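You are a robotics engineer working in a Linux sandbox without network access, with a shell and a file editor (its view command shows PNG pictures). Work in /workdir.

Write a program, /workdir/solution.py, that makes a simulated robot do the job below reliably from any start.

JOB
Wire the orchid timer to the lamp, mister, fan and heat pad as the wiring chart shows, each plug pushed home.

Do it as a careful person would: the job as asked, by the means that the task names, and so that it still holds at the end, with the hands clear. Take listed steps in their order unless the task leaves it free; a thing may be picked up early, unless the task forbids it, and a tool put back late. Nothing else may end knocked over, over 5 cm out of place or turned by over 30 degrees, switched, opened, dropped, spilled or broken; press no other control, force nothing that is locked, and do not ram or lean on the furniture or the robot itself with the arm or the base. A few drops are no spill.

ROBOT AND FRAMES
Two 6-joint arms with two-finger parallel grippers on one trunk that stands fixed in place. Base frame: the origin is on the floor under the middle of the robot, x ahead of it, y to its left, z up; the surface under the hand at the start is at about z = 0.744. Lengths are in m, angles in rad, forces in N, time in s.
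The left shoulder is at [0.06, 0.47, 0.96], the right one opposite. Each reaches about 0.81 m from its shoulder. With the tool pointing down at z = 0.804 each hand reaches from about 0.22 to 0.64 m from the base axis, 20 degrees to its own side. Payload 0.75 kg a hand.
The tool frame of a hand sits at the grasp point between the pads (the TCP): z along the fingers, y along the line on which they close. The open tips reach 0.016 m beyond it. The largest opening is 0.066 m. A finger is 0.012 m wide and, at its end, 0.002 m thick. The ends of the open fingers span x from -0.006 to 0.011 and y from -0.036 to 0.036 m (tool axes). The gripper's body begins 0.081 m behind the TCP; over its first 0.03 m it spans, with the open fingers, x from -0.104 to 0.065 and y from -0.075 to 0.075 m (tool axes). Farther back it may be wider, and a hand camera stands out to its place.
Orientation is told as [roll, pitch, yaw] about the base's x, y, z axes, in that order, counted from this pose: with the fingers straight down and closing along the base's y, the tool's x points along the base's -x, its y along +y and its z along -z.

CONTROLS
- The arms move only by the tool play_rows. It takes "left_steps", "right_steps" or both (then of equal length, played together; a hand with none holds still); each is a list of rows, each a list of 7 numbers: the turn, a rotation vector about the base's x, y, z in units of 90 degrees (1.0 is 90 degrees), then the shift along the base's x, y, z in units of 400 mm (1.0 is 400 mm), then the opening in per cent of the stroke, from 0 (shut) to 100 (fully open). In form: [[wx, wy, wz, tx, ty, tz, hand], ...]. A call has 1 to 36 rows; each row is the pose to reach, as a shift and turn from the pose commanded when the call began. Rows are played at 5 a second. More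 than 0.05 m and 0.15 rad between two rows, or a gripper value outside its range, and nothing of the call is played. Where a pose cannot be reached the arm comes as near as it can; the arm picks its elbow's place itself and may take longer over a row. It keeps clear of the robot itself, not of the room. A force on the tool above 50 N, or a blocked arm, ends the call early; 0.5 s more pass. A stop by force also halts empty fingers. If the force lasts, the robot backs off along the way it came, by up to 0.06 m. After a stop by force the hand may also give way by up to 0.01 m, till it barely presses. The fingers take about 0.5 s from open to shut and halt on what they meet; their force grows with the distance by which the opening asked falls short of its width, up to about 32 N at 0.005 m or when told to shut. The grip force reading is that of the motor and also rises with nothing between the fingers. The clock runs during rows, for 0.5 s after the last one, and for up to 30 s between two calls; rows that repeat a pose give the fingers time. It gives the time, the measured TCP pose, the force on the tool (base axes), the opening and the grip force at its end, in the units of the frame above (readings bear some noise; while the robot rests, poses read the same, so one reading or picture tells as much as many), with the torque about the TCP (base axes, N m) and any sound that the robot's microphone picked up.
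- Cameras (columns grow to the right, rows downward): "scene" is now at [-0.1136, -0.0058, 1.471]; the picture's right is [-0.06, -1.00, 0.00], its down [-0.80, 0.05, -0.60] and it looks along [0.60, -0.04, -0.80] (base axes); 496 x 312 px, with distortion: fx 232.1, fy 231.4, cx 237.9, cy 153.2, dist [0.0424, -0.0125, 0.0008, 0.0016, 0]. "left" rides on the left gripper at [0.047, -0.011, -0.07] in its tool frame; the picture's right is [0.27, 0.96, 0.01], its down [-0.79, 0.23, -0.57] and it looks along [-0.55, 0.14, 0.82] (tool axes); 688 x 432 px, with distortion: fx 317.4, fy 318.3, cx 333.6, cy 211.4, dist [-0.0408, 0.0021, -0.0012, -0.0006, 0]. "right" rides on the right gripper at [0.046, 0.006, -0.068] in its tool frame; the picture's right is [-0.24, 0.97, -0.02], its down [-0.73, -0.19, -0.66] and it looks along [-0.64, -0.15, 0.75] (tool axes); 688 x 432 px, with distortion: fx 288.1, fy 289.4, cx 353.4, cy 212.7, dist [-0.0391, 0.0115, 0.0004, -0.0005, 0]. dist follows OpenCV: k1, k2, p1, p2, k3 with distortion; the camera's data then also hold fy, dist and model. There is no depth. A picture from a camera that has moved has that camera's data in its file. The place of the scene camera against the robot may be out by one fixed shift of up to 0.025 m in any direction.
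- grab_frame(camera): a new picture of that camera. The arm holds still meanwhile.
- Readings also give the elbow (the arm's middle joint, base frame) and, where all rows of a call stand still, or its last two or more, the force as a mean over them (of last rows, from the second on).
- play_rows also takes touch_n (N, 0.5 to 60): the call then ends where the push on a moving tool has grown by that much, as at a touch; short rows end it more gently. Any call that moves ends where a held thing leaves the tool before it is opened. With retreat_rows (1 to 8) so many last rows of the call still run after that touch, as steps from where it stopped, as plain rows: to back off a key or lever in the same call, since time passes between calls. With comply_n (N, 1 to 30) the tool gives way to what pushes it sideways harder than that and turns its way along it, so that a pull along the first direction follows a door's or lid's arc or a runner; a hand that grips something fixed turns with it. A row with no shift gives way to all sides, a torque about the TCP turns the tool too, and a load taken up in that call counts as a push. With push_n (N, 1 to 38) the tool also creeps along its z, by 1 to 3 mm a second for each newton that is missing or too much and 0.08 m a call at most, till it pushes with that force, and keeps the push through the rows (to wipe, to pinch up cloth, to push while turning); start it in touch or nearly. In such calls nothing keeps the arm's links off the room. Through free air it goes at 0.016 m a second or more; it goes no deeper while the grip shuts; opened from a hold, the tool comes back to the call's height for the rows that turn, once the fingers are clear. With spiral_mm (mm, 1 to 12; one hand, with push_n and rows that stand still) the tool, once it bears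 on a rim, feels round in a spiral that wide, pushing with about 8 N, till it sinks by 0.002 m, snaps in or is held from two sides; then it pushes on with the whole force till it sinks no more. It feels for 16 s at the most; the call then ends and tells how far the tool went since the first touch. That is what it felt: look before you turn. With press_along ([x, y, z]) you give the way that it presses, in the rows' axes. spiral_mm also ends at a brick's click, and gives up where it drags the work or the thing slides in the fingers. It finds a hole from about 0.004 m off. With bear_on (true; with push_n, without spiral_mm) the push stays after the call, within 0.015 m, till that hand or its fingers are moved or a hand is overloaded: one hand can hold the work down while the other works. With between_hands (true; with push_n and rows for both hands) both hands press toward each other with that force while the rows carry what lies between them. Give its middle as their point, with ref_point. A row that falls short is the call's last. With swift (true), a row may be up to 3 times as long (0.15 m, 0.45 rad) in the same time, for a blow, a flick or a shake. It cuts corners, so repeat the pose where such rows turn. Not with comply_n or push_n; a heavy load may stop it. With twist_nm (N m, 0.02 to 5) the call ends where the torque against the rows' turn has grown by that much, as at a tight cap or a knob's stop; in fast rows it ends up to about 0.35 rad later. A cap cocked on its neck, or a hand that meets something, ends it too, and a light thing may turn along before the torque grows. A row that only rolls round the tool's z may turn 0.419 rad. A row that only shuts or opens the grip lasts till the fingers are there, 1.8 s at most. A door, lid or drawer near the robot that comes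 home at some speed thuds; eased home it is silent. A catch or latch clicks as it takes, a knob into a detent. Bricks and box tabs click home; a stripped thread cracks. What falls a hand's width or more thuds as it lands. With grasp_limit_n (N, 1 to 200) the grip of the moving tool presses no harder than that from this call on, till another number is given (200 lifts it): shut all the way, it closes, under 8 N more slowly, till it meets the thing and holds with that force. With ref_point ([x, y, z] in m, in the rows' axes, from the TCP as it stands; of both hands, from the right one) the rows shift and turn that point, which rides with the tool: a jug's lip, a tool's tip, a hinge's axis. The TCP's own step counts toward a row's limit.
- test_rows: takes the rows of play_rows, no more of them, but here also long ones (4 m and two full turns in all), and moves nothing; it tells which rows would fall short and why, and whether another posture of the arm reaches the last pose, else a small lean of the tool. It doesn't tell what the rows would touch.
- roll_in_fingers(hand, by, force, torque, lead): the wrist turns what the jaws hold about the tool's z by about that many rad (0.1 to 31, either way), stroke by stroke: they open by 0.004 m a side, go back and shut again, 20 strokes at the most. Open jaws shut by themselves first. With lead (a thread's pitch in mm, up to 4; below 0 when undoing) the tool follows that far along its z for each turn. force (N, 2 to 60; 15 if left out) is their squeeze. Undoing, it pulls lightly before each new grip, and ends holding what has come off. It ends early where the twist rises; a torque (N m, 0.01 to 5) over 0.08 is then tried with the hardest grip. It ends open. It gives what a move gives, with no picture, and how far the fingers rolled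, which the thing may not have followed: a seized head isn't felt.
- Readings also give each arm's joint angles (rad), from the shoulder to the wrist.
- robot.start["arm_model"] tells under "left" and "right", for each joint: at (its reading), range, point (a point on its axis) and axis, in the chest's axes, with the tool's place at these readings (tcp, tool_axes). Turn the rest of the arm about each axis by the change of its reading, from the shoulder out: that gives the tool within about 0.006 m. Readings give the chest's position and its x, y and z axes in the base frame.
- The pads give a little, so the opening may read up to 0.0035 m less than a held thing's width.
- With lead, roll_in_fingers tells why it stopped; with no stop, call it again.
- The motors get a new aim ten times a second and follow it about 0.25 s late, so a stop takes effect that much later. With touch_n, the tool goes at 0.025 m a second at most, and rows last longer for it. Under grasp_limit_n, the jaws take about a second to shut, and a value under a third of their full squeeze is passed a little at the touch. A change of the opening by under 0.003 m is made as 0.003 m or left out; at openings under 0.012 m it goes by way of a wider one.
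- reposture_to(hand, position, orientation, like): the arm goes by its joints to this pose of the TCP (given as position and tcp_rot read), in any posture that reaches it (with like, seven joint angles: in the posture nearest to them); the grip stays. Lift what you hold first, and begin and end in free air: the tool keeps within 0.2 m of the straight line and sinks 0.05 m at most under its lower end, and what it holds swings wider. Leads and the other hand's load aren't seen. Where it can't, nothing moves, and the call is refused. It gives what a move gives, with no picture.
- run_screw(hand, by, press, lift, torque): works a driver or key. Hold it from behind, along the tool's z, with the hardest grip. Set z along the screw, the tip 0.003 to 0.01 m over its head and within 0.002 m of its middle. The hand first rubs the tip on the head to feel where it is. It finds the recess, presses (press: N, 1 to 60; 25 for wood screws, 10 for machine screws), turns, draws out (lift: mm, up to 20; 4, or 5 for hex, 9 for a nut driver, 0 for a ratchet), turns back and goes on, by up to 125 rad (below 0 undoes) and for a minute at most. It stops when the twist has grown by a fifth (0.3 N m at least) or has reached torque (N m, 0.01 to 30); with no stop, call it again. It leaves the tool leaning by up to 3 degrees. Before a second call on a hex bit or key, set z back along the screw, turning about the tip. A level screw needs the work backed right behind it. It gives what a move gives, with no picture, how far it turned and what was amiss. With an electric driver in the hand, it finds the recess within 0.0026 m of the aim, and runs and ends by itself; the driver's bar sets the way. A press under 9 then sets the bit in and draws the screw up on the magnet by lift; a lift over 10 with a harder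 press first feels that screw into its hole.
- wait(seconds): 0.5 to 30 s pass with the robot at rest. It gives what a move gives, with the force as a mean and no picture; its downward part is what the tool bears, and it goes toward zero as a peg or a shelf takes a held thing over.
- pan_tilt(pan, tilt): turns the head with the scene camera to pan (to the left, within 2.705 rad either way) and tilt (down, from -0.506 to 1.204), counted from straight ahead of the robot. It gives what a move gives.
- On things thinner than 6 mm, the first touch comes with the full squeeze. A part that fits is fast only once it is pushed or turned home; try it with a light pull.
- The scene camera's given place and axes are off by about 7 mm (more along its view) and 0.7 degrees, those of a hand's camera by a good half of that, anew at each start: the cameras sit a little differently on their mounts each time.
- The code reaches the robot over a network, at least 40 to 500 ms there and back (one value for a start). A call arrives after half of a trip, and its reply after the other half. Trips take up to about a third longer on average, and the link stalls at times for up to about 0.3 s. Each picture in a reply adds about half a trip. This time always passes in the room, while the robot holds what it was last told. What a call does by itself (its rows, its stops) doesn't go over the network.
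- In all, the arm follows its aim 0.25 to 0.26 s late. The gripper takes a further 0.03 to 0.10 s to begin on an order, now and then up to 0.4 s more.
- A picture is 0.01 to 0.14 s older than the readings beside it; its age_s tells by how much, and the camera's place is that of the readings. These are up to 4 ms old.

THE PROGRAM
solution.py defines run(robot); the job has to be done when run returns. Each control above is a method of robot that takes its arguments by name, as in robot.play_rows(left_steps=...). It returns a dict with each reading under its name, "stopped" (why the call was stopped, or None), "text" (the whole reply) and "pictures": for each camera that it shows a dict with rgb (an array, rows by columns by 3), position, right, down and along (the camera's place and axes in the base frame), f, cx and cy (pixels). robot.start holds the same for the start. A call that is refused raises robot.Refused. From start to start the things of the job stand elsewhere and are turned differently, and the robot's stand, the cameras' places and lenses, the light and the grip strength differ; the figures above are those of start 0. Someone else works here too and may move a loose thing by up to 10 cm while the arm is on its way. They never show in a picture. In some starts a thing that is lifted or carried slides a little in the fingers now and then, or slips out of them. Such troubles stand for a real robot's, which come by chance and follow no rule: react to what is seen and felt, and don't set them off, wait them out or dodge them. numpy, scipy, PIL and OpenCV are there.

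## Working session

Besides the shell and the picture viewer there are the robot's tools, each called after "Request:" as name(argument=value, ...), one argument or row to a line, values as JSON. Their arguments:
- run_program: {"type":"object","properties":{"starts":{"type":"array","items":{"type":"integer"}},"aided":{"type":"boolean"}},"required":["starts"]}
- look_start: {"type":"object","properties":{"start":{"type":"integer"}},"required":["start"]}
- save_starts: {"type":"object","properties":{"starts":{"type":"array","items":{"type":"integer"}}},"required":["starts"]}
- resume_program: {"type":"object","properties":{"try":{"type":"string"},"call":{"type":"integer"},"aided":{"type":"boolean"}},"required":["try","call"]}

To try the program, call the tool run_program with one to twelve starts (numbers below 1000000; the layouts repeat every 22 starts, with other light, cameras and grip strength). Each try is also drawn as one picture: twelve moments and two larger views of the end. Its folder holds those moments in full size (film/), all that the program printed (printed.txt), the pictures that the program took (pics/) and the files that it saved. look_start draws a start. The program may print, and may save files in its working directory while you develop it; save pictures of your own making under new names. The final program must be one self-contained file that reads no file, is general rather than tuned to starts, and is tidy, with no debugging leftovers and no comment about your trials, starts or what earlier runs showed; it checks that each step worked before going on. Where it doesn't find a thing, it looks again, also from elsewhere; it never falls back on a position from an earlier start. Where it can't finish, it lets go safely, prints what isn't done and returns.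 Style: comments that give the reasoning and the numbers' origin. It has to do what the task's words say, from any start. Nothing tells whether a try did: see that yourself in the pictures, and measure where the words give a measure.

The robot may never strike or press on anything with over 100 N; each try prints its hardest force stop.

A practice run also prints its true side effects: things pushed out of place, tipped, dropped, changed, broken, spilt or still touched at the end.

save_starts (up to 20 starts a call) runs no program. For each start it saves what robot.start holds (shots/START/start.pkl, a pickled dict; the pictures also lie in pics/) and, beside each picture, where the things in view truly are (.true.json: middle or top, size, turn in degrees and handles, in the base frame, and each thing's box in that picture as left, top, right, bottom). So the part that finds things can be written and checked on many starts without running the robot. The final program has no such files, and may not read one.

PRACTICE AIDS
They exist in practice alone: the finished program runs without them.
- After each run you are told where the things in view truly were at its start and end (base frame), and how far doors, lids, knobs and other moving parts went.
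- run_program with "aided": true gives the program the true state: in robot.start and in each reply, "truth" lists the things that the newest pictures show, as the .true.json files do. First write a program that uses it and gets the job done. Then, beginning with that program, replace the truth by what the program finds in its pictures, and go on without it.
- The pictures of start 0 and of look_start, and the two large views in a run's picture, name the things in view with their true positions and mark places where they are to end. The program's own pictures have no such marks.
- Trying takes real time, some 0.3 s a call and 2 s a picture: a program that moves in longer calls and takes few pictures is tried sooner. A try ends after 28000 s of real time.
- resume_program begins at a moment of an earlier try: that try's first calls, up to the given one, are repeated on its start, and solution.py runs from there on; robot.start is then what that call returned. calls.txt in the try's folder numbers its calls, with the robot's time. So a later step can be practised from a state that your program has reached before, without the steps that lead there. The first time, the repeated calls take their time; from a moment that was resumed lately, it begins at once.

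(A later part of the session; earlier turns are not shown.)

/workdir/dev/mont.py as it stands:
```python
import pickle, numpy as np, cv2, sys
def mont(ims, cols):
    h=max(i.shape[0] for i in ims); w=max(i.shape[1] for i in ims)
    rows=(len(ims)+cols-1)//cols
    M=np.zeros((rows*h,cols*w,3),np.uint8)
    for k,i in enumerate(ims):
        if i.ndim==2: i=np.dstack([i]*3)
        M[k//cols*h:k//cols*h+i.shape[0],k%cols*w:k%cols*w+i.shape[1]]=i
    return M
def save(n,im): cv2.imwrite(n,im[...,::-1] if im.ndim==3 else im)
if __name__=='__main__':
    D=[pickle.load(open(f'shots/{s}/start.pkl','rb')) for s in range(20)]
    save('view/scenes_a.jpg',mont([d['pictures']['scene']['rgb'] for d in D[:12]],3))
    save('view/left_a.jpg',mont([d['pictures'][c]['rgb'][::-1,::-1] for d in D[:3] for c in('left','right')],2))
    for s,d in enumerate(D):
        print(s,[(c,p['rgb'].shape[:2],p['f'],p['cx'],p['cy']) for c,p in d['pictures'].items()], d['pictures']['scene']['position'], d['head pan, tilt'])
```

```bash
cd /workdir && cat > dev/m2.py <<'E'
import pickle, numpy as np, cv2, sys, os, json
sys.path.insert(0,'dev')
from mont import *
S=sorted(int(s) for s in os.listdir('shots'))
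ims=[]
for s in S:
    d=pickle.load(open(f'shots/{s}/start.pkl','rb'))
    im=d['pictures']['scene']['rgb']
    im=cv2.resize(im[10:175,150:370],None,fx=1.3,fy=1.3,interpolation=cv2.INTER_CUBIC)
    cv2.putText(im,str(s),(3,15),0,.5,(255,0,0),2)
    ims.append(im)
save('view/charts.jpg',mont(ims,7))
for s in S:
    names={}
    for c in('scene','left','right'):
        for t in json.load(open(f'shots/{s}/pics/000_{c}.true.json'))['things']:
            names[(t['name'],tuple(t.get('centre',t.get('top',[]))))]=t
    pl=[t for (n,c),t in names.items() if n=='barrel plug']
    print(s,set(n for n,c in names)-{'barrel plug','black lead'},pl[0]['size'],pl[0]['foot_top_z'],[ (t['centre'][0],t['centre'][1],t['yaw']) for t in pl])
E
python3 dev/m2.py
```

```text
0 {'perch block', 'perch'} [0.013, 0.013, 0.046] [0.744, 0.757] [(0.449, 0.222, 131.0), (0.431, 0.158, 132.0), (0.478, 0.04, 39.0), (0.415, -0.078, 21.0), (0.467, -0.181, 100.0), (0.449, -0.316, 62.0), (0.283, -0.286, 139.0), (0.407, -0.399, 101.0)]
1 {'perch'} [0.013, 0.013, 0.044] [0.735, 0.748] [(0.379, 0.254, 124.0), (0.436, 0.185, 99.0), (0.448, 0.222, 124.0), (0.483, 0.092, 104.0), (0.397, -0.022, 124.0), (0.437, -0.059, 118.0), (0.528, -0.199, 49.0), (0.449, -0.227, 53.0)]
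2 {'perch block', 'perch', 'ant moat'} [0.013, 0.013, 0.046] [0.733, 0.747] [(0.266, 0.235, -179.0), (0.394, 0.226, 152.0), (0.365, 0.0, 97.0), (0.435, -0.125, 69.0), (0.462, -0.085, 68.0), (0.432, -0.159, 68.0), (0.508, -0.206, 69.0), (0.45, -0.263, 62.0)]
3 {'perch block', 'perch', 'ant moat'} [0.014, 0.014, 0.047] [0.738, 0.752] [(0.37, 0.556, 162.0), (0.447, 0.453, 162.0), (0.399, 0.279, 107.0), (0.436, 0.203, 135.0), (0.425, 0.076, 93.0), (0.415, 0.043, 96.0), (0.54, -0.115, 92.0), (0.534, -0.218, 71.0)]
4 {'perch'} [0.013, 0.013, 0.044] [0.73, 0.743] [(0.514, 0.166, 58.0), (0.473, 0.111, 68.0), (0.389, 0.068, 121.0), (0.46, -0.047, 99.0), (0.486, 0.024, 95.0), (0.449, -0.141, 53.0), (0.326, -0.257, 157.0), (0.405, -0.334, 125.0)]
5 {'perch block', 'perch'} [0.014, 0.014, 0.047] [0.747, 0.761] [(0.463, 0.441, 123.0), (0.489, 0.285, 78.0), (0.502, 0.166, 69.0), (0.458, 0.146, 100.0), (0.465, 0.024, 107.0), (0.488, -0.052, 107.0), (0.396, -0.029, 136.0), (0.454, -0.185, 85.0)]
6 {'wiring chart', 'perch'} [0.013, 0.013, 0.045] [0.747, 0.76] [(0.447, 0.09, 63.0), (0.47, 0.056, 89.0), (0.494, -0.012, 69.0), (0.445, -0.083, 94.0), (0.414, -0.152, 49.0), (0.351, -0.267, 49.0), (0.383, -0.303, 128.0), (0.43, -0.406, 103.0)]
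7 {'perch block', 'perch', 'ant moat'} [0.013, 0.013, 0.044] [0.743, 0.757] [(0.423, 0.281, 79.0), (0.378, 0.198, 85.0), (0.398, 0.087, 84.0), (0.391, 0.056, 91.0), (0.456, -0.124, 90.0), (0.412, -0.224, 64.0), (0.387, -0.278, 111.0), (0.396, -0.345, 96.0)]
8 {'perch', 'ant moat'} [0.013, 0.013, 0.044] [0.735, 0.748] [(0.488, 0.296, 33.0), (0.338, 0.207, 20.0), (0.378, 0.14, 140.0), (0.456, 0.086, 95.0), (0.397, 0.038, 116.0), (0.443, -0.085, 91.0), (0.382, -0.191, 82.0), (0.383, -0.261, 70.0)]
9 {'wiring chart', 'perch', 'ant moat'} [0.014, 0.014, 0.046] [0.734, 0.748] [(0.336, 0.311, 77.0), (0.383, 0.342, 101.0), (0.358, 0.081, 44.0), (0.35, -0.014, 59.0), (0.404, -0.03, 107.0), (0.427, -0.106, 107.0), (0.38, -0.249, -169.0), (0.429, -0.236, -158.0)]
10 {'perch'} [0.013, 0.013, 0.045] [0.741, 0.754] [(0.465, 0.325, 70.0), (0.391, 0.215, 28.0), (0.374, 0.153, 91.0), (0.463, 0.056, 98.0), (0.387, -0.043, 94.0), (0.417, -0.079, 127.0), (0.398, -0.249, 37.0), (0.38, -0.363, 40.0)]
11 {'perch'} [0.013, 0.013, 0.044] [0.738, 0.751] [(0.42, 0.297, 75.0), (0.365, 0.174, 63.0), (0.457, 0.154, 106.0), (0.44, 0.056, 107.0), (0.371, -0.007, 81.0), (0.374, -0.083, 89.0), (0.338, -0.184, -172.0), (0.454, -0.239, 141.0)]
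12 {'nectar bottle', 'perch', 'ant moat'} [0.013, 0.013, 0.045] [0.737, 0.75] [(0.379, 0.324, 93.0), (0.399, 0.256, 114.0), (0.385, 0.106, 124.0), (0.43, 0.04, 124.0), (0.441, -0.021, 94.0), (0.415, -0.069, 86.0), (0.4, -0.264, 114.0), (0.398, -0.325, 83.0)]
13 {'perch'} [0.013, 0.013, 0.045] [0.747, 0.761] [(0.41, 0.301, 152.0), (0.441, 0.226, 163.0), (0.456, 0.096, 39.0), (0.452, 0.065, 50.0), (0.481, -0.094, 71.0), (0.453, -0.179, 64.0), (0.397, -0.226, 23.0), (0.292, -0.293, 41.0)]
14 set() [0.013, 0.013, 0.044] [0.731, 0.744] [(0.41, 0.246, 74.0), (0.363, 0.135, 54.0), (0.411, 0.014, 92.0), (0.418, 0.045, 133.0), (0.477, -0.127, 107.0), (0.509, -0.182, 117.0), (0.478, -0.255, 116.0), (0.474, -0.278, 133.0)]
15 {'perch'} [0.014, 0.014, 0.047] [0.744, 0.757] [(0.471, 0.275, 91.0), (0.406, 0.141, 44.0), (0.484, 0.191, 94.0), (0.489, 0.111, 94.0), (0.393, 0.016, 139.0), (0.485, -0.101, 90.0), (0.41, -0.26, 51.0), (0.396, -0.298, 84.0)]
16 {'perch block', 'perch'} [0.014, 0.014, 0.047] [0.747, 0.761] [(0.445, 0.215, 100.0), (0.398, 0.159, 123.0), (0.453, 0.124, 109.0), (0.44, 0.048, 91.0), (0.331, -0.019, 169.0), (0.422, -0.101, 145.0), (0.479, -0.193, 92.0), (0.479, -0.32, 48.0)]
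17 {'perch'} [0.014, 0.014, 0.047] [0.746, 0.76] [(0.386, 0.211, 73.0), (0.418, 0.184, 108.0), (0.383, 0.109, 88.0), (0.386, 0.078, 73.0), (0.41, 0.01, 121.0), (0.436, -0.108, 73.0), (0.419, -0.238, 88.0), (0.453, -0.336, 84.0)]
18 {'perch', 'ant moat'} [0.014, 0.014, 0.047] [0.734, 0.748] [(0.384, 0.376, 121.0), (0.418, 0.204, 104.0), (0.46, 0.179, 96.0), (0.447, 0.067, 54.0), (0.414, -0.086, 103.0), (0.396, -0.063, 98.0), (0.397, -0.133, 44.0), (0.389, -0.242, 28.0)]
19 {'wiring chart', 'perch'} [0.014, 0.014, 0.047] [0.732, 0.745] [(0.409, 0.164, 112.0), (0.484, 0.108, 129.0), (0.416, -0.047, 127.0), (0.455, -0.076, 126.0), (0.451, -0.133, 81.0), (0.423, -0.172, 131.0), (0.464, -0.27, 84.0), (0.431, -0.437, 61.0)]
20 {'perch block', 'perch', 'ant moat'} [0.014, 0.014, 0.046] [0.743, 0.757] [(0.385, 0.262, 38.0), (0.311, 0.158, 22.0), (0.446, 0.151, 75.0), (0.378, 0.133, 106.0), (0.424, 0.081, 100.0), (0.348, -0.036, 104.0), (0.443, -0.163, 108.0), (0.462, -0.273, 125.0)]
21 {'perch block', 'perch', 'ant moat'} [0.014, 0.014, 0.047] [0.736, 0.749] [(0.386, 0.187, 67.0), (0.288, 0.1, 11.0), (0.419, 0.159, 101.0), (0.424, -0.028, 70.0), (0.512, 0.034, 44.0), (0.528, -0.096, 43.0), (0.411, -0.238, 163.0), (0.522, -0.315, 159.0)]
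22 {'perch block', 'perch'} [0.013, 0.013, 0.046] [0.744, 0.757] [(0.449, 0.222, 132.0), (0.422, 0.157, 140.0), (0.477, 0.04, 37.0), (0.415, -0.078, 21.0), (0.466, -0.181, 98.0), (0.445, -0.315, 57.0), (0.282, -0.289, 137.0), (0.408, -0.4, 100.0)]
23 {'perch block', 'perch', 'ant moat'} [0.013, 0.013, 0.044] [0.735, 0.748] [(0.379, 0.254, 124.0), (0.435, 0.184, 98.0), (0.448, 0.221, 124.0), (0.483, 0.092, 105.0), (0.396, -0.022, 124.0), (0.437, -0.06, 119.0), (0.529, -0.2, 50.0), (0.446, -0.219, 58.0)]
24 {'perch block', 'perch', 'ant moat'} [0.013, 0.013, 0.046] [0.733, 0.747] [(0.266, 0.235, 180.0), (0.391, 0.224, 152.0), (0.368, 0.001, 101.0), (0.435, -0.125, 70.0), (0.462, -0.085, 68.0), (0.432, -0.159, 68.0), (0.507, -0.206, 69.0), (0.45, -0.264, 62.0)]
25 {'perch block', 'perch', 'ant moat'} [0.014, 0.014, 0.047] [0.738, 0.752] [(0.371, 0.557, 167.0), (0.443, 0.45, 170.0), (0.399, 0.279, 105.0), (0.437, 0.203, 138.0), (0.425, 0.076, 93.0), (0.415, 0.043, 96.0), (0.539, -0.116, 97.0), (0.534, -0.217, 65.0)]
44 {'perch block', 'wiring chart', 'perch'} [0.013, 0.013, 0.046] [0.744, 0.757] [(0.449, 0.222, 132.0), (0.428, 0.157, 134.0), (0.477, 0.04, 38.0), (0.415, -0.078, 21.0), (0.466, -0.18, 97.0), (0.445, -0.315, 55.0), (0.282, -0.288, 138.0), (0.407, -0.4, 101.0)]
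45 {'perch block', 'perch', 'ant moat'} [0.013, 0.013, 0.044] [0.735, 0.748] [(0.379, 0.254, 124.0), (0.436, 0.185, 99.0), (0.448, 0.222, 124.0), (0.483, 0.092, 105.0), (0.397, -0.022, 124.0), (0.437, -0.06, 119.0), (0.529, -0.2, 50.0), (0.448, -0.223, 56.0)]
46 {'perch block', 'perch', 'ant moat'} [0.013, 0.013, 0.046] [0.733, 0.747] [(0.265, 0.235, 179.0), (0.391, 0.225, 152.0), (0.368, 0.001, 102.0), (0.434, -0.124, 70.0), (0.462, -0.085, 68.0), (0.432, -0.159, 68.0), (0.508, -0.206, 70.0), (0.45, -0.264, 63.0)]
100 {'perch', 'ant moat'} [0.013, 0.013, 0.045] [0.737, 0.75] [(0.379, 0.323, 93.0), (0.399, 0.256, 114.0), (0.385, 0.106, 124.0), (0.43, 0.04, 124.0), (0.441, -0.021, 94.0), (0.414, -0.069, 85.0), (0.4, -0.263, 115.0), (0.398, -0.325, 83.0)]
101 {'perch block', 'perch', 'ant moat'} [0.013, 0.013, 0.045] [0.747, 0.761] [(0.411, 0.301, 152.0), (0.442, 0.226, 163.0), (0.456, 0.096, 39.0), (0.452, 0.066, 50.0), (0.479, -0.094, 72.0), (0.453, -0.179, 64.0), (0.397, -0.226, 22.0), (0.292, -0.293, 41.0)]
102 {'perch', 'ant moat'} [0.013, 0.013, 0.044] [0.731, 0.744] [(0.41, 0.246, 74.0), (0.363, 0.135, 54.0), (0.411, 0.014, 92.0), (0.418, 0.045, 133.0), (0.477, -0.127, 107.0), (0.51, -0.182, 118.0), (0.479, -0.255, 118.0), (0.474, -0.278, 133.0)]
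103 {'perch'} [0.014, 0.014, 0.047] [0.744, 0.757] [(0.471, 0.276, 93.0), (0.406, 0.141, 43.0), (0.484, 0.191, 94.0), (0.489, 0.111, 94.0), (0.392, 0.015, 140.0), (0.486, -0.102, 86.0), (0.408, -0.261, 47.0), (0.396, -0.298, 86.0)]
1004 set() [0.013, 0.013, 0.044] [0.731, 0.744] [(0.41, 0.246, 74.0), (0.363, 0.135, 54.0), (0.411, 0.014, 92.0), (0.418, 0.045, 133.0), (0.477, -0.127, 107.0), (0.509, -0.182, 117.0), (0.478, -0.256, 116.0), (0.474, -0.278, 132.0)]
1005 {'perch'} [0.014, 0.014, 0.047] [0.744, 0.757] [(0.471, 0.275, 92.0), (0.407, 0.142, 45.0), (0.484, 0.191, 94.0), (0.489, 0.111, 94.0), (0.393, 0.016, 139.0), (0.485, -0.101, 90.0), (0.41, -0.26, 51.0), (0.396, -0.298, 83.0)]
5006 set() [0.013, 0.013, 0.045] [0.737, 0.75] [(0.379, 0.324, 94.0), (0.399, 0.256, 114.0), (0.385, 0.106, 124.0), (0.43, 0.04, 124.0), (0.441, -0.021, 94.0), (0.414, -0.069, 86.0), (0.4, -0.263, 115.0), (0.398, -0.325, 83.0)]
77007 {'perch', 'ant moat'} [0.013, 0.013, 0.044] [0.743, 0.757] [(0.424, 0.282, 78.0), (0.376, 0.2, 90.0), (0.398, 0.087, 86.0), (0.391, 0.056, 90.0), (0.457, -0.125, 91.0), (0.411, -0.223, 65.0), (0.385, -0.279, 111.0), (0.397, -0.345, 93.0)]
88008 set() [0.013, 0.013, 0.044] [0.735, 0.748] [(0.488, 0.296, 35.0), (0.337, 0.207, 19.0), (0.378, 0.14, 139.0), (0.457, 0.091, 102.0), (0.398, 0.038, 116.0), (0.443, -0.085, 91.0), (0.383, -0.191, 80.0), (0.382, -0.261, 73.0)]
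123456 {'nectar bottle', 'perch', 'ant moat'} [0.013, 0.013, 0.044] [0.731, 0.744] [(0.41, 0.246, 74.0), (0.363, 0.135, 54.0), (0.411, 0.014, 92.0), (0.418, 0.045, 133.0), (0.477, -0.127, 107.0), (0.509, -0.182, 118.0), (0.479, -0.255, 118.0), (0.474, -0.279, 132.0)]
999999 set() [0.013, 0.013, 0.044] [0.738, 0.751] [(0.42, 0.297, 76.0), (0.364, 0.175, 64.0), (0.457, 0.154, 106.0), (0.44, 0.055, 106.0), (0.371, -0.007, 81.0), (0.374, -0.083, 89.0), (0.338, -0.184, -172.0), (0.454, -0.239, 141.0)]
```

View /workdir/view/charts.jpg

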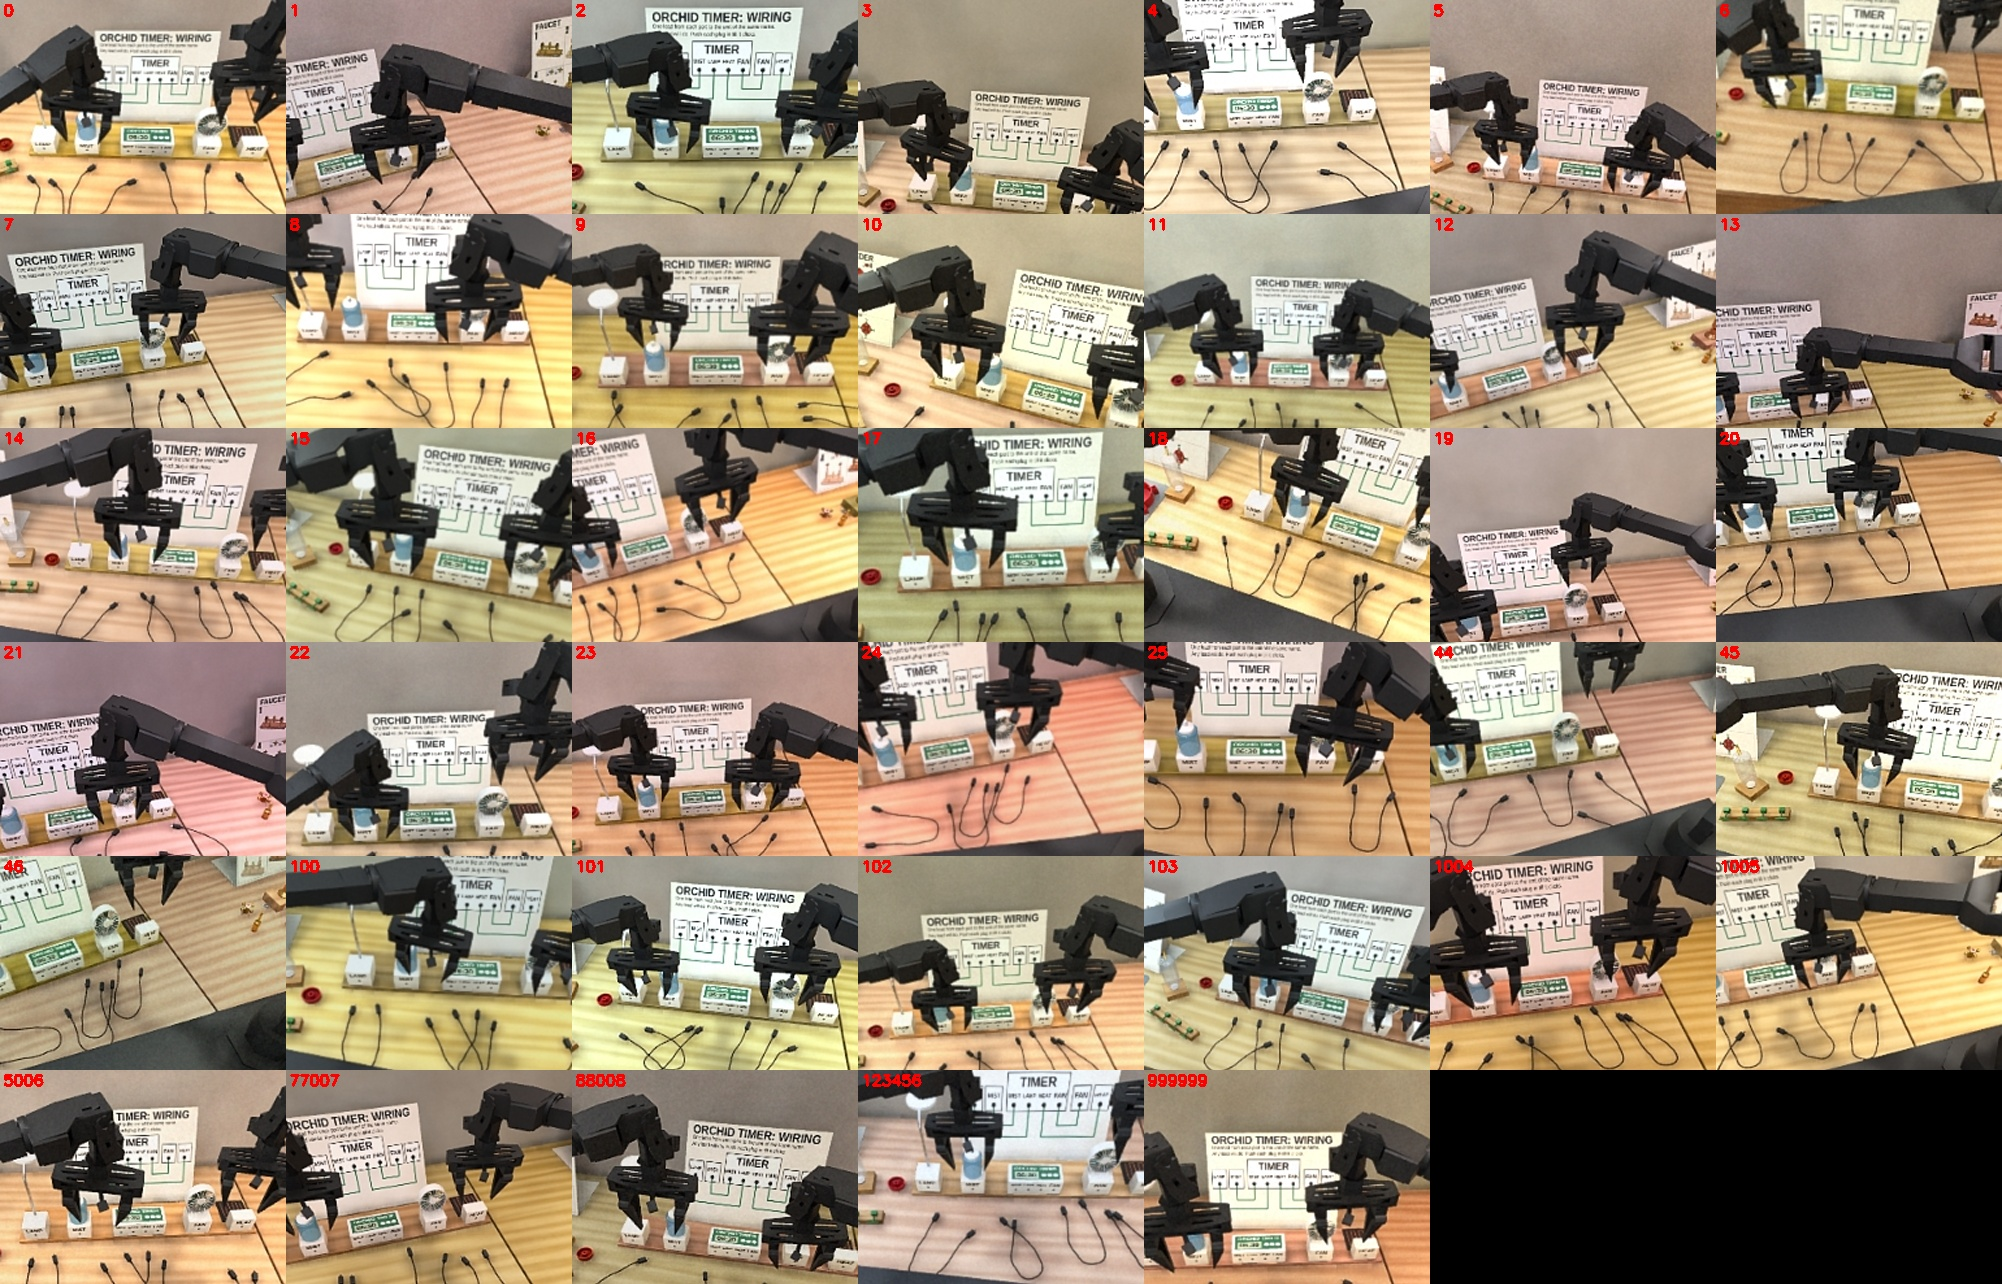

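```bash
cd /workdir && pip list 2>/dev/null | head -50; which gcc g++ cc; cat > dev/geo.py <<'E'
import numpy as np, cv2, pickle, json
def K(p): return np.array([[p['f'],0,p['cx']],[0,p.get('fy',p['f']),p['cy']],[0,0,1.]])
def Rc(p): return np.array([p['right'],p['down'],p['along']]).T
def ray(p,uv):
    n=cv2.undistortPoints(np.array(uv,float).reshape(-1,1,2),K(p),np.array(p['dist'],float)).reshape(-1,2)
    return np.c_[n,np.ones(len(n))]@Rc(p).T
def onz(p,uv,z):
    r=ray(p,uv); o=np.array(p['position'])
    return o+r*((z-o[2])/r[:,2])[:,None]
E
python3 -c "
import sys; sys.path.insert(0,'dev')
from geo import *
np.set_printoptions(precision=3,suppress=True)
d=pickle.load(open('shots/0/start.pkl','rb'))['pictures']
print(onz(d['left'],[(407,244),(305,225)],0.765))
print(onz(d['right'],[(345,169),(431,157),(459,153)],0.765))
print(onz(d['left'],[(453,171),(406,150),(302,176),(194,109),(100,145)],0.751))
print(onz(d['right'],[(272,124),(338,135),(432,123),(510,67),(592,90)],0.751))
print(onz(d['scene'],[(184,122),(217,124),(262,125),(310,127),(346,127)],0.765))
"

```

```text
[[0.538 0.192 0.765]
 [0.543 0.056 0.765]]
[[ 0.504 -0.328  0.765]
 [ 0.515 -0.198  0.765]
 [ 0.518 -0.157  0.765]]
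[[ 0.43   0.209  0.751]
 [ 0.42   0.145  0.751]
 [ 0.483  0.038  0.751]
 [ 0.435 -0.088  0.751]
 [ 0.504 -0.192  0.751]]
[[ 0.415 -0.411  0.751]
 [ 0.454 -0.325  0.751]
 [ 0.469 -0.19   0.751]
 [ 0.417 -0.088  0.751]
 [ 0.472  0.025  0.751]]
[[ 0.588  0.178  0.765]
 [ 0.568  0.039  0.765]
 [ 0.551 -0.148  0.765]
 [ 0.527 -0.343  0.765]
 [ 0.517 -0.488  0.765]]which: no gcc in (/usr/local/sbin:/usr/local/bin:/usr/sbin:/usr/bin:/sbin:/bin)
which: no g++ in (/usr/local/sbin:/usr/local/bin:/usr/sbin:/usr/bin:/sbin:/bin)
which: no cc in (/usr/local/sbin:/usr/local/bin:/usr/sbin:/usr/bin:/sbin:/bin)
```

```bash
cd /workdir && cat > dev/lib0.py <<'E'
import numpy as np, pickle
from scipy.spatial.transform import Rotation as Rot
R0=np.diag([-1.,1,-1])
def ori(pitch,yaw=0,roll=0): return Rot.from_euler('xyz',np.radians([roll,-pitch,yaw])).as_matrix()@R0
class Bot:
    def __init__(s,robot):
        s.r=robot; s.last=robot.start; s.log=[('start',{},robot.start)]; s.g={'left':100,'right':100}
    def call(s,name,tag='',**k):
        r=getattr(s.r,name)(**k); s.log.append((name+':'+tag,k,r))
        if 'left_position' in r: s.last=r
        return r
    def pose(s,h): return np.array(s.last[h+'_position']),Rot.from_euler('xyz',s.last[h+'_tcp_rot']).as_matrix()@R0
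    def rel(s,h,d,w=(0,0,0),g=None,step=.035,hold=0,**k):
        d=np.array(d,float);w=np.array(w,float)
        if g is not None: s.g[h]=g
        n=max(1,int(np.ceil(max(np.linalg.norm(d)/step,np.linalg.norm(w)/.12))))
        rows=[[*(w*t/(np.pi/2)),*(d*t/.4),s.g[h]] for t in list(np.arange(1,n+1)/n)+[1]*hold]
        return s.call('play_rows',**{h+'_steps':np.array(rows).tolist()},**k)
    def go(s,h,p,R=None,**k):
        p0,Ra=s.pose(h)
        w=Rot.from_matrix(R@Ra.T).as_rotvec() if R is not None else (0,0,0)
        r=s.rel(h,np.array(p)-p0,w,**k)
        print(h,np.round(p,3),r[h+'_position'],r[h+'_tcp_rot'],r[h+'_ft_force'],r['stopped'])
        return r
    def pic(s,c,tag=''): return s.call('grab_frame',tag,camera=c)
    def save(s): pickle.dump(s.log,open('log.pkl','wb'))
E
cat dev/lib0.py > solution.py; cat >> solution.py <<'E'
def run(robot):
    b=Bot(robot)
    try:
        r=b.go('right',[.30,-.42,1.05],ori(0)); print(r['text'], r.keys(), r['pictures'].keys())
        b.go('left',[.36,.20,.95],ori(35))
        r=b.pic('left'); print(r['text'], r.keys())
        for p,a in [([.38,.30,.84],(35,-25)),([.38,.15,.84],(35,0)),([.42,.03,.83],(35,0)),([.42,-.06,.83],(35,-10)),([.47,-.13,.81],(35,-5))]:
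            b.go('left',p,ori(*a)); b.pic('left')
        for g in (60,30,20,0):
            b.rel('left',[0,0,0],g=g,hold=3); print(b.last['left_width']); b.pic('left')
        b.go('left',[.33,.15,1.05],ori(-20),g=100); b.pic('left')
        b.go('left',[.30,.42,1.05],ori(0))
        b.pic('scene')
        b.go('right',[.33,-.2,1.05],ori(-20)); b.pic('right')
        for p,a in [([.38,-.55,.84],(35,25)),([.42,-.45,.83],(35,0)),([.42,-.33,.83],(35,0)),([.42,-.2,.83],(35,10)),([.47,-.16,.81],(35,-5))]:
            b.go('right',p,ori(*a)); b.pic('right')
        for g in (60,30,20,0):
            b.rel('right',[0,0,0],g=g,hold=3); print(b.last['right_width']); b.pic('right')
    finally: b.save()
E
```

```text
(no output)
```

Request:
run_program(
  starts=[0],
  aided=true,
)

```text
start 0: the program ran to its end; ended at 48 s after 45 calls; force stops 1, the hardest at 71 N; side effects: none; picture: runs/004_start0/film.png
truly, at the start (base frame, m): black lead middle [0.334, 0.166, 0.747]; barrel plug middle [0.449, 0.222, 0.751], turned 131.0 degrees; barrel plug middle [0.431, 0.158, 0.751], turned 132.0 degrees; black lead middle [0.359, 0.048, 0.747]; barrel plug middle [0.478, 0.04, 0.751], turned 39.0 degrees; barrel plug middle [0.415, -0.078, 0.751], turned 21.0 degrees; black lead middle [0.345, -0.236, 0.747]; barrel plug middle [0.467, -0.181, 0.751], turned 100.0 degrees; barrel plug middle [0.449, -0.316, 0.751], turned 62.0 degrees; black lead middle [0.259, -0.412, 0.747]; barrel plug middle [0.283, -0.286, 0.751], turned 139.0 degrees; barrel plug middle [0.407, -0.399, 0.751], turned 101.0 degrees; perch middle [0.488, 0.286, 0.763], turned -70.0 degrees; perch middle [0.469, 0.337, 0.763], turned -70.0 degrees; perch block middle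 [0.473, 0.368, 0.754], turned -70.0 degrees; perch middle [0.45, 0.388, 0.763], turned -70.0 degrees
truly, at the end (base frame, m): black lead middle [0.334, 0.166, 0.747]; barrel plug middle [0.449, 0.222, 0.751], turned 131.0 degrees; barrel plug middle [0.431, 0.158, 0.751], turned 132.0 degrees; black lead middle [0.352, 0.058, 0.747]; barrel plug middle [0.479, 0.039, 0.751], turned 44.0 degrees; barrel plug middle [0.402, -0.055, 0.751], turned 21.0 degrees; black lead middle [0.345, -0.236, 0.747]; barrel plug middle [0.467, -0.181, 0.751], turned 100.0 degrees; barrel plug middle [0.449, -0.316, 0.751], turned 62.0 degrees; black lead middle [0.259, -0.412, 0.747]; barrel plug middle [0.283, -0.286, 0.751], turned 139.0 degrees; barrel plug middle [0.407, -0.399, 0.751], turned 101.0 degrees; perch middle [0.432, 0.44, 0.763], turned -70.0 degrees; perch middle [0.45, 0.388, 0.763], turned -70.0 degrees; perch middle [0.469, 0.337, 0.763], turned -70.0 degrees; perch block middle [0.473, 0.368, 0.754], turned -70.0 degrees
tcp_rot: [0.0, 0.011, 0.002]
right_ft_force: [6.8, 1.7, 2.7]
right_moment: [-0.1, 0.2, 0.0]
right_width: 0.066
right_finger_force: 0.0
right_joint angles: [0.204, -0.363, 0.0, 1.97, 0.003, 1.545, 0.202]
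right_elbow: [0.0102, -0.48, 1.262]
right joints allow a turn about the tool's z of: [2.793, -3.142]
chest position: [-0.0, 0.0002, 0.96]
chest axes: [[1.0, 0.0, 0.0], [0.0, 1.0, 0.0], [0.0, 0.0, 1.0]]
head pan, tilt: [-0.061, 0.932] dict_keys(['stopped', 'text', 'time', 'left_position', 'left_tcp_rot', 'left_ft_force', 'left_moment', 'left_width', 'left_finger_force', 'left_joint angles', 'left_elbow', 'right_position', 'right_tcp_rot', 'right_ft_force', 'right_moment', 'right_width', 'right_finger_force', 'right_joint angles', 'right_elbow', "right joints allow a turn about the tool's z of", 'chest position', 'chest axes', 'head pan, tilt', 'truth', 'pictures']) dict_keys([])
left [0.36 0.2  0.95] [0.3584, 0.1988, 0.95] [0.007, -0.599, -0.011] [4.9, -8.2, -0.9] None
taken dict_keys(['stopped', 'text', 'taken', 'truth', 'pictures'])
left [0.38 0.3  0.84] [0.3818, 0.2963, 0.8542] [-0.028, -0.624, -0.4] [0.2, -1.5, 0.2] None
left [0.38 0.15 0.84] [0.377, 0.1547, 0.8358] [0.019, -0.606, -0.024] [-3.0, 5.8, 1.4] None
left [0.42 0.03 0.83] [0.4205, 0.0313, 0.8257] [0.0, -0.607, 0.007] [-5.3, 9.6, 2.7] None
left [ 0.42 -0.06  0.83] [0.4207, -0.0611, 0.8285] [-0.002, -0.607, -0.171] [-6.3, 14.2, 2.1] None
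left [ 0.47 -0.13  0.81] [0.4386, -0.0891, 0.8432] [-0.019, -0.628, -0.134] [-14.7, 31.8, 7.1] None
0.0401
0.0201
0.0129
0.0
left [0.33 0.15 1.05] [0.42, -0.0491, 0.7806] [0.084, -0.449, -0.162] [-6.3, 13.4, 7.2] stopped in row 3 (left hand): the force on the tool passed its limit at 71 N (the readings are from after the stop); the commanded pose is now the measured one
left [0.3  0.42 1.05] [0.2966, 0.4129, 1.0458] [-0.005, 0.014, -0.005] [0.6, -0.6, -4.9] None
right [ 0.33 -0.2   1.05] [0.33, -0.2024, 1.0473] [-0.01, 0.347, -0.003] [-7.7, -5.9, -4.2] None
right [ 0.38 -0.55  0.84] [0.3782, -0.5449, 0.8444] [0.012, -0.611, 0.442] [-0.8, 1.1, 2.4] None
right [ 0.42 -0.45  0.83] [0.4152, -0.4602, 0.8284] [0.007, -0.606, 0.025] [-6.2, -0.4, 0.6] None
right [ 0.42 -0.33  0.83] [0.4152, -0.4592, 0.8284] [0.009, -0.606, 0.023] [-5.4, -1.0, 1.2] None
right [ 0.42 -0.2   0.83] [0.4155, -0.4564, 0.8284] [0.008, -0.606, 0.028] [-6.0, -1.2, 1.4] None
right [ 0.47 -0.16  0.81] [0.4147, -0.4548, 0.8277] [0.009, -0.604, 0.033] [-4.4, -1.2, 1.7] None
0.0401
0.0201
0.0129
0.0
```

```bash
cd /workdir; ls runs/004_start0 runs/004_start0/pics | head -30; cut -c1-250 runs/004_start0/calls.txt | head -50; python3 -c "
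import pickle
L=pickle.load(open('runs/004_start0/log.pkl','rb'))
base=set(L[1][2].keys())
for i,(n,k,r) in enumerate(L):
    if n.startswith('play'):
        print(i,{a:r[a] for a in r if a not in base and 'allow' not in a}, [l for l in r['text'].split('\n') if not l.startswith(('left_','right_','chest','head','time')) and 'allow a turn' not in l], r['left_joint angles' if 'left_steps' in k else 'right_joint angles'])
"
```

```text
runs/004_start0:
calls.txt
film
film.png
log.pkl
pics
printed.txt
solution.py

runs/004_start0/pics:
000_left.json
000_left.png
000_right.json
000_right.png
000_scene.json
000_scene.png
003_left.json
003_left.png
006_left.json
006_left.png
008_left.json
008_left.png
010_left.json
010_left.png
013_left.json
013_left.png
015_left.json
015_left.png
017_left.json
017_left.png
1 1.6 s play_rows
2 3.6 s play_rows
3 3.8 s grab_frame
4 6.1 s play_rows
5 6.3 s grab_frame
6 8.2 s play_rows
7 8.4 s grab_frame
8 10.0 s play_rows
9 10.3 s grab_frame
10 11.7 s play_rows
11 11.9 s grab_frame
12 13.3 s play_rows
13 13.6 s grab_frame
14 15.4 s play_rows
15 15.7 s grab_frame
16 17.5 s play_rows
17 17.8 s grab_frame
18 19.6 s play_rows
19 19.9 s grab_frame
20 21.5 s play_rows
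21 21.8 s grab_frame
22 23.1 s play_rows
23 23.4 s grab_frame
24 27.4 s play_rows
25 27.6 s grab_frame
26 29.9 s play_rows
27 30.1 s grab_frame
28 33.5 s play_rows
29 33.7 s grab_frame
30 35.9 s play_rows
31 36.1 s grab_frame
32 37.2 s play_rows
33 37.4 s grab_frame
34 38.5 s play_rows
35 38.7 s grab_frame
36 39.8 s play_rows
37 40.0 s grab_frame
38 41.9 s play_rows
39 42.1 s grab_frame
40 44.0 s play_rows
41 44.2 s grab_frame
42 46.1 s play_rows
43 46.3 s grab_frame
44 48.0 s play_rows
45 48.2 s grab_frame
1 {} [] [0.204, -0.363, 0.0, 1.97, 0.003, 1.545, 0.202]
2 {} [] [0.97, 0.021, 0.0, 2.049, -0.682, 0.831, 1.37]
4 {'left hand out of reach, approached as far as the arm can': "row 5 (row 5: the arm can't take that pose from this posture; short by 0.007 m and 0.017 rad)"} ["left hand out of reach, approached as far as the arm can: row 5 (row 5: the arm can't take that pose from this posture; short by 0.007 m and 0.017 rad)"] [0.517, 0.037, 0.0, 2.468, -1.274, 0.042, 1.368]
6 {} [] [1.0, 0.384, 0.0, 1.99, -0.939, 0.639, 1.719]
8 {} [] [1.059, 0.737, 0.0, 1.365, -0.721, 0.859, 1.501]
10 {} [] [1.119, 0.972, 0.0, 0.895, -0.592, 0.976, 1.21]
12 {'left hand out of reach, approached as far as the arm can': 'row 2 (row 2: joint 2 at its end (1 is at the shoulder); short by 0.028 m and 0.035 rad)'} ['left hand out of reach, approached as far as the arm can: row 2 (row 2: joint 2 at its end (1 is at the shoulder); short by 0.028 m and 0.035 rad)'] [1.117, 1.19, 0.0, 0.421, -0.541, 1.19, 1.094]
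14 {'left_mean force': [-5.55, 11.26, 6.64], 'right_mean force': [6.55, 1.83, 3.69]} [] [1.117, 1.194, 0.0, 0.426, -0.539, 1.175, 1.098]
16 {'left_mean force': [-9.39, 19.26, 9.34], 'right_mean force': [6.51, 1.83, 3.56]} [] [1.117, 1.189, 0.0, 0.394, -0.539, 1.192, 1.096]
18 {'left_mean force': [-11.58, 23.43, 10.77], 'right_mean force': [6.55, 1.6, 3.69]} [] [1.117, 1.189, 0.0, 0.394, -0.532, 1.192, 1.091]
20 {'left_mean force': [-7.54, 14.94, 9.5], 'right_mean force': [6.32, 1.82, 3.55]} [] [1.117, 1.189, 0.0, 0.398, -0.531, 1.19, 1.091]
22 {'stops so far': '1, the hardest at 71 N', 'stopped in row 3 (left hand)': 'the force on the tool passed its limit at 71 N (the readings are from after the stop); the commanded pose is now the measured one'} ['stops so far: 1, the hardest at 71 N', 'stopped in row 3 (left hand): the force on the tool passed its limit at 71 N (the readings are from after the stop); the commanded pose is now the measured one'] [1.091, 1.136, 0.0, 0.679, -0.447, 1.155, 1.093]
24 {'stops so far': '1, the hardest at 71 N'} ['stops so far: 1, the hardest at 71 N'] [0.23, -0.372, 0.0, 1.995, 0.009, 1.532, 0.223]
26 {'stops so far': '1, the hardest at 71 N'} ['stops so far: 1, the hardest at 71 N'] [0.674, 0.251, 0.0, 1.323, 0.215, 1.843, 0.703]
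28 {'stops so far': '1, the hardest at 71 N'} ['stops so far: 1, the hardest at 71 N'] [-0.529, 0.068, 0.0, 2.471, 1.166, 0.55, -1.986]
30 {'right hand out of reach, approached as far as the arm can': 'row 4 (row 4: joint 4, 6 at its end (1 is at the shoulder); short by 0.008 m and 0.035 rad)', 'stops so far': '1, the hardest at 71 N'} ['right hand out of reach, approached as far as the arm can: row 4 (row 4: joint 4, 6 at its end (1 is at the shoulder); short by 0.008 m and 0.035 rad)', 'stops so far: 1, the hardest at 71 N'] [0.023, 0.106, 0.0, 2.51, 3.047, 0.08, -3.051]
32 {'right hand out of reach, approached as far as the arm can': 'row 1 (row 1: joint 4, 6 at its end (1 is at the shoulder); short by 0.031 m and 0.017 rad)', 'stops so far': '1, the hardest at 71 N'} ['right hand out of reach, approached as far as the arm can: row 1 (row 1: joint 4, 6 at its end (1 is at the shoulder); short by 0.031 m and 0.017 rad)', 'stops so far: 1, the hardest at 71 N'] [0.026, 0.106, 0.0, 2.51, 3.054, 0.079, -3.053]
34 {'right hand out of reach, approached as far as the arm can': 'row 1 (row 1: joint 4, 6 at its end (1 is at the shoulder); short by 0.03 m and 0.017 rad)', 'stops so far': '1, the hardest at 71 N'} ['right hand out of reach, approached as far as the arm can: row 1 (row 1: joint 4, 6 at its end (1 is at the shoulder); short by 0.03 m and 0.017 rad)', 'stops so far: 1, the hardest at 71 N'] [0.035, 0.106, 0.0, 2.508, 3.077, 0.08, -3.072]
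36 {'right hand out of reach, approached as far as the arm can': 'row 1 (row 1: joint 4, 6 at its end (1 is at the shoulder); short by 0.032 m and 0.017 rad)', 'stops so far': '1, the hardest at 71 N'} ['right hand out of reach, approached as far as the arm can: row 1 (row 1: joint 4, 6 at its end (1 is at the shoulder); short by 0.032 m and 0.017 rad)', 'stops so far: 1, the hardest at 71 N'] [0.04, 0.108, 0.0, 2.508, 3.079, 0.08, -3.075]
38 {'left_mean force': [0.85, -0.58, -4.69], 'right_mean force': [-6.45, 0.16, 1.68], 'stops so far': '1, the hardest at 71 N'} ['stops so far: 1, the hardest at 71 N'] [0.04, 0.108, 0.0, 2.506, 3.065, 0.079, -3.067]
40 {'left_mean force': [1.08, -0.63, -4.67], 'right_mean force': [-5.19, -0.73, 1.21], 'stops so far': '1, the hardest at 71 N'} ['stops so far: 1, the hardest at 71 N'] [0.04, 0.108, 0.0, 2.506, 3.075, 0.08, -3.077]
42 {'left_mean force': [0.66, -0.59, -4.64], 'right_mean force': [-3.15, -0.64, 0.78], 'stops so far': '1, the hardest at 71 N'} ['stops so far: 1, the hardest at 71 N'] [0.04, 0.108, 0.0, 2.506, 3.077, 0.08, -3.077]
44 {'left_mean force': [0.66, -0.65, -4.74], 'right_mean force': [-2.64, -0.89, 0.87], 'stops so far': '1, the hardest at 71 N'} ['stops so far: 1, the hardest at 71 N'] [0.04, 0.108, 0.0, 2.506, 3.077, 0.08, -3.077]
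```

View /workdir/runs/004_start0/film.png

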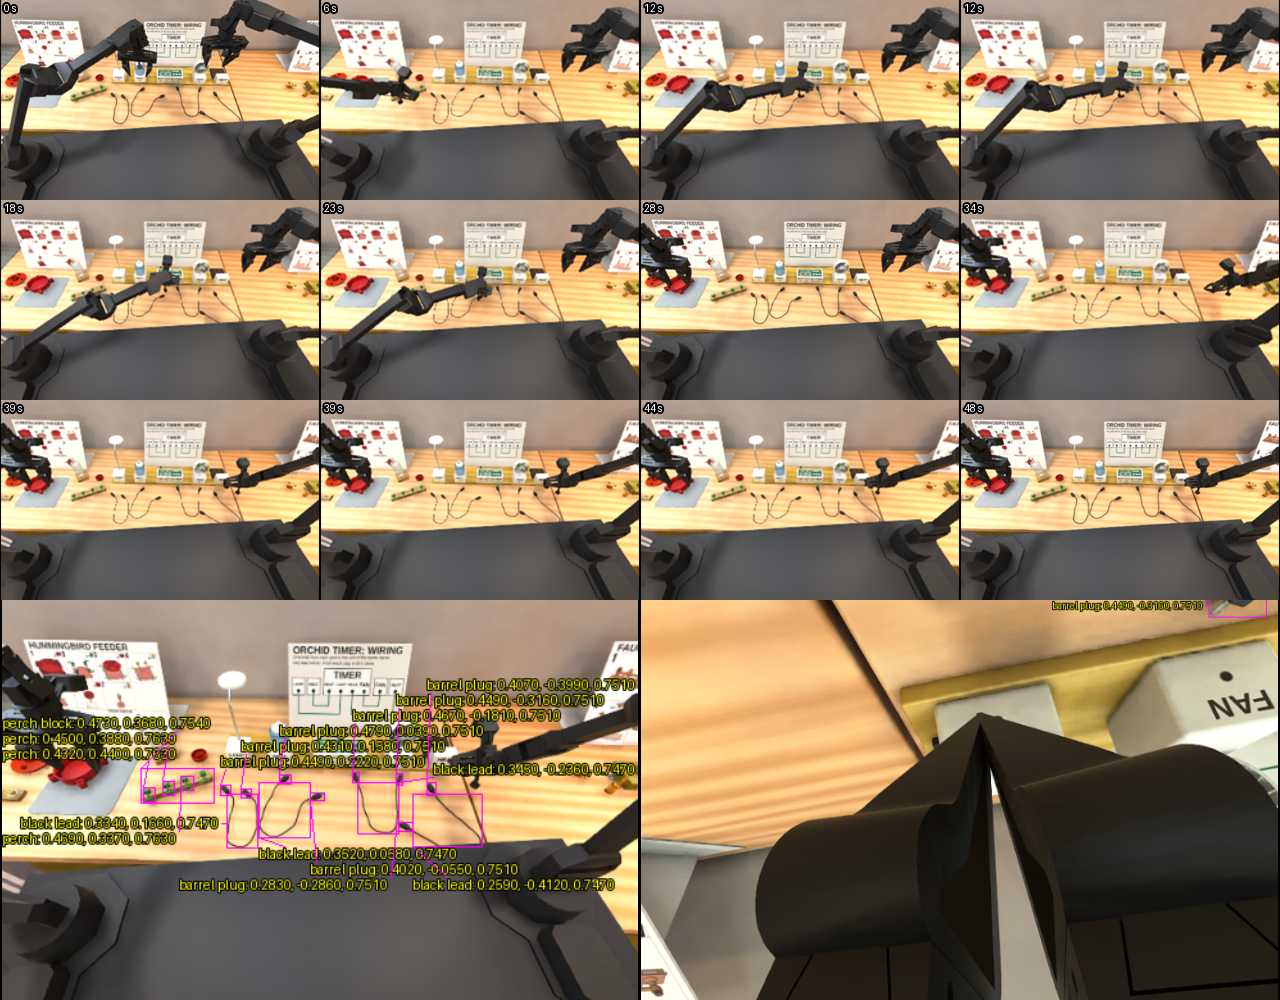

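```bash
cd /workdir && cat >> dev/geo.py <<'E'
from mont import mont, save
np.set_printoptions(precision=4,suppress=True,linewidth=160)
def loadpics(run):
    L=pickle.load(open(f'{run}/log.pkl','rb')); out=[]; last=None
    for i,(n,k,r) in enumerate(L):
        if 'left_position' in r: last=r
        for c,p in r['pictures'].items():
            out.append(dict(p,i=i,cam=c,tag=n,read=last,truth=r.get('truth')))
    return out
E
python3 -c "
import sys; sys.path.insert(0,'dev')
from geo import *
P={p['i']:p for p in loadpics('runs/004_start0')}
save('view/a.jpg',mont([P[i]['rgb'][::-1,::-1] for i in (3,5,7,9,19,29)],2))
"

```

```text
(no output)
```

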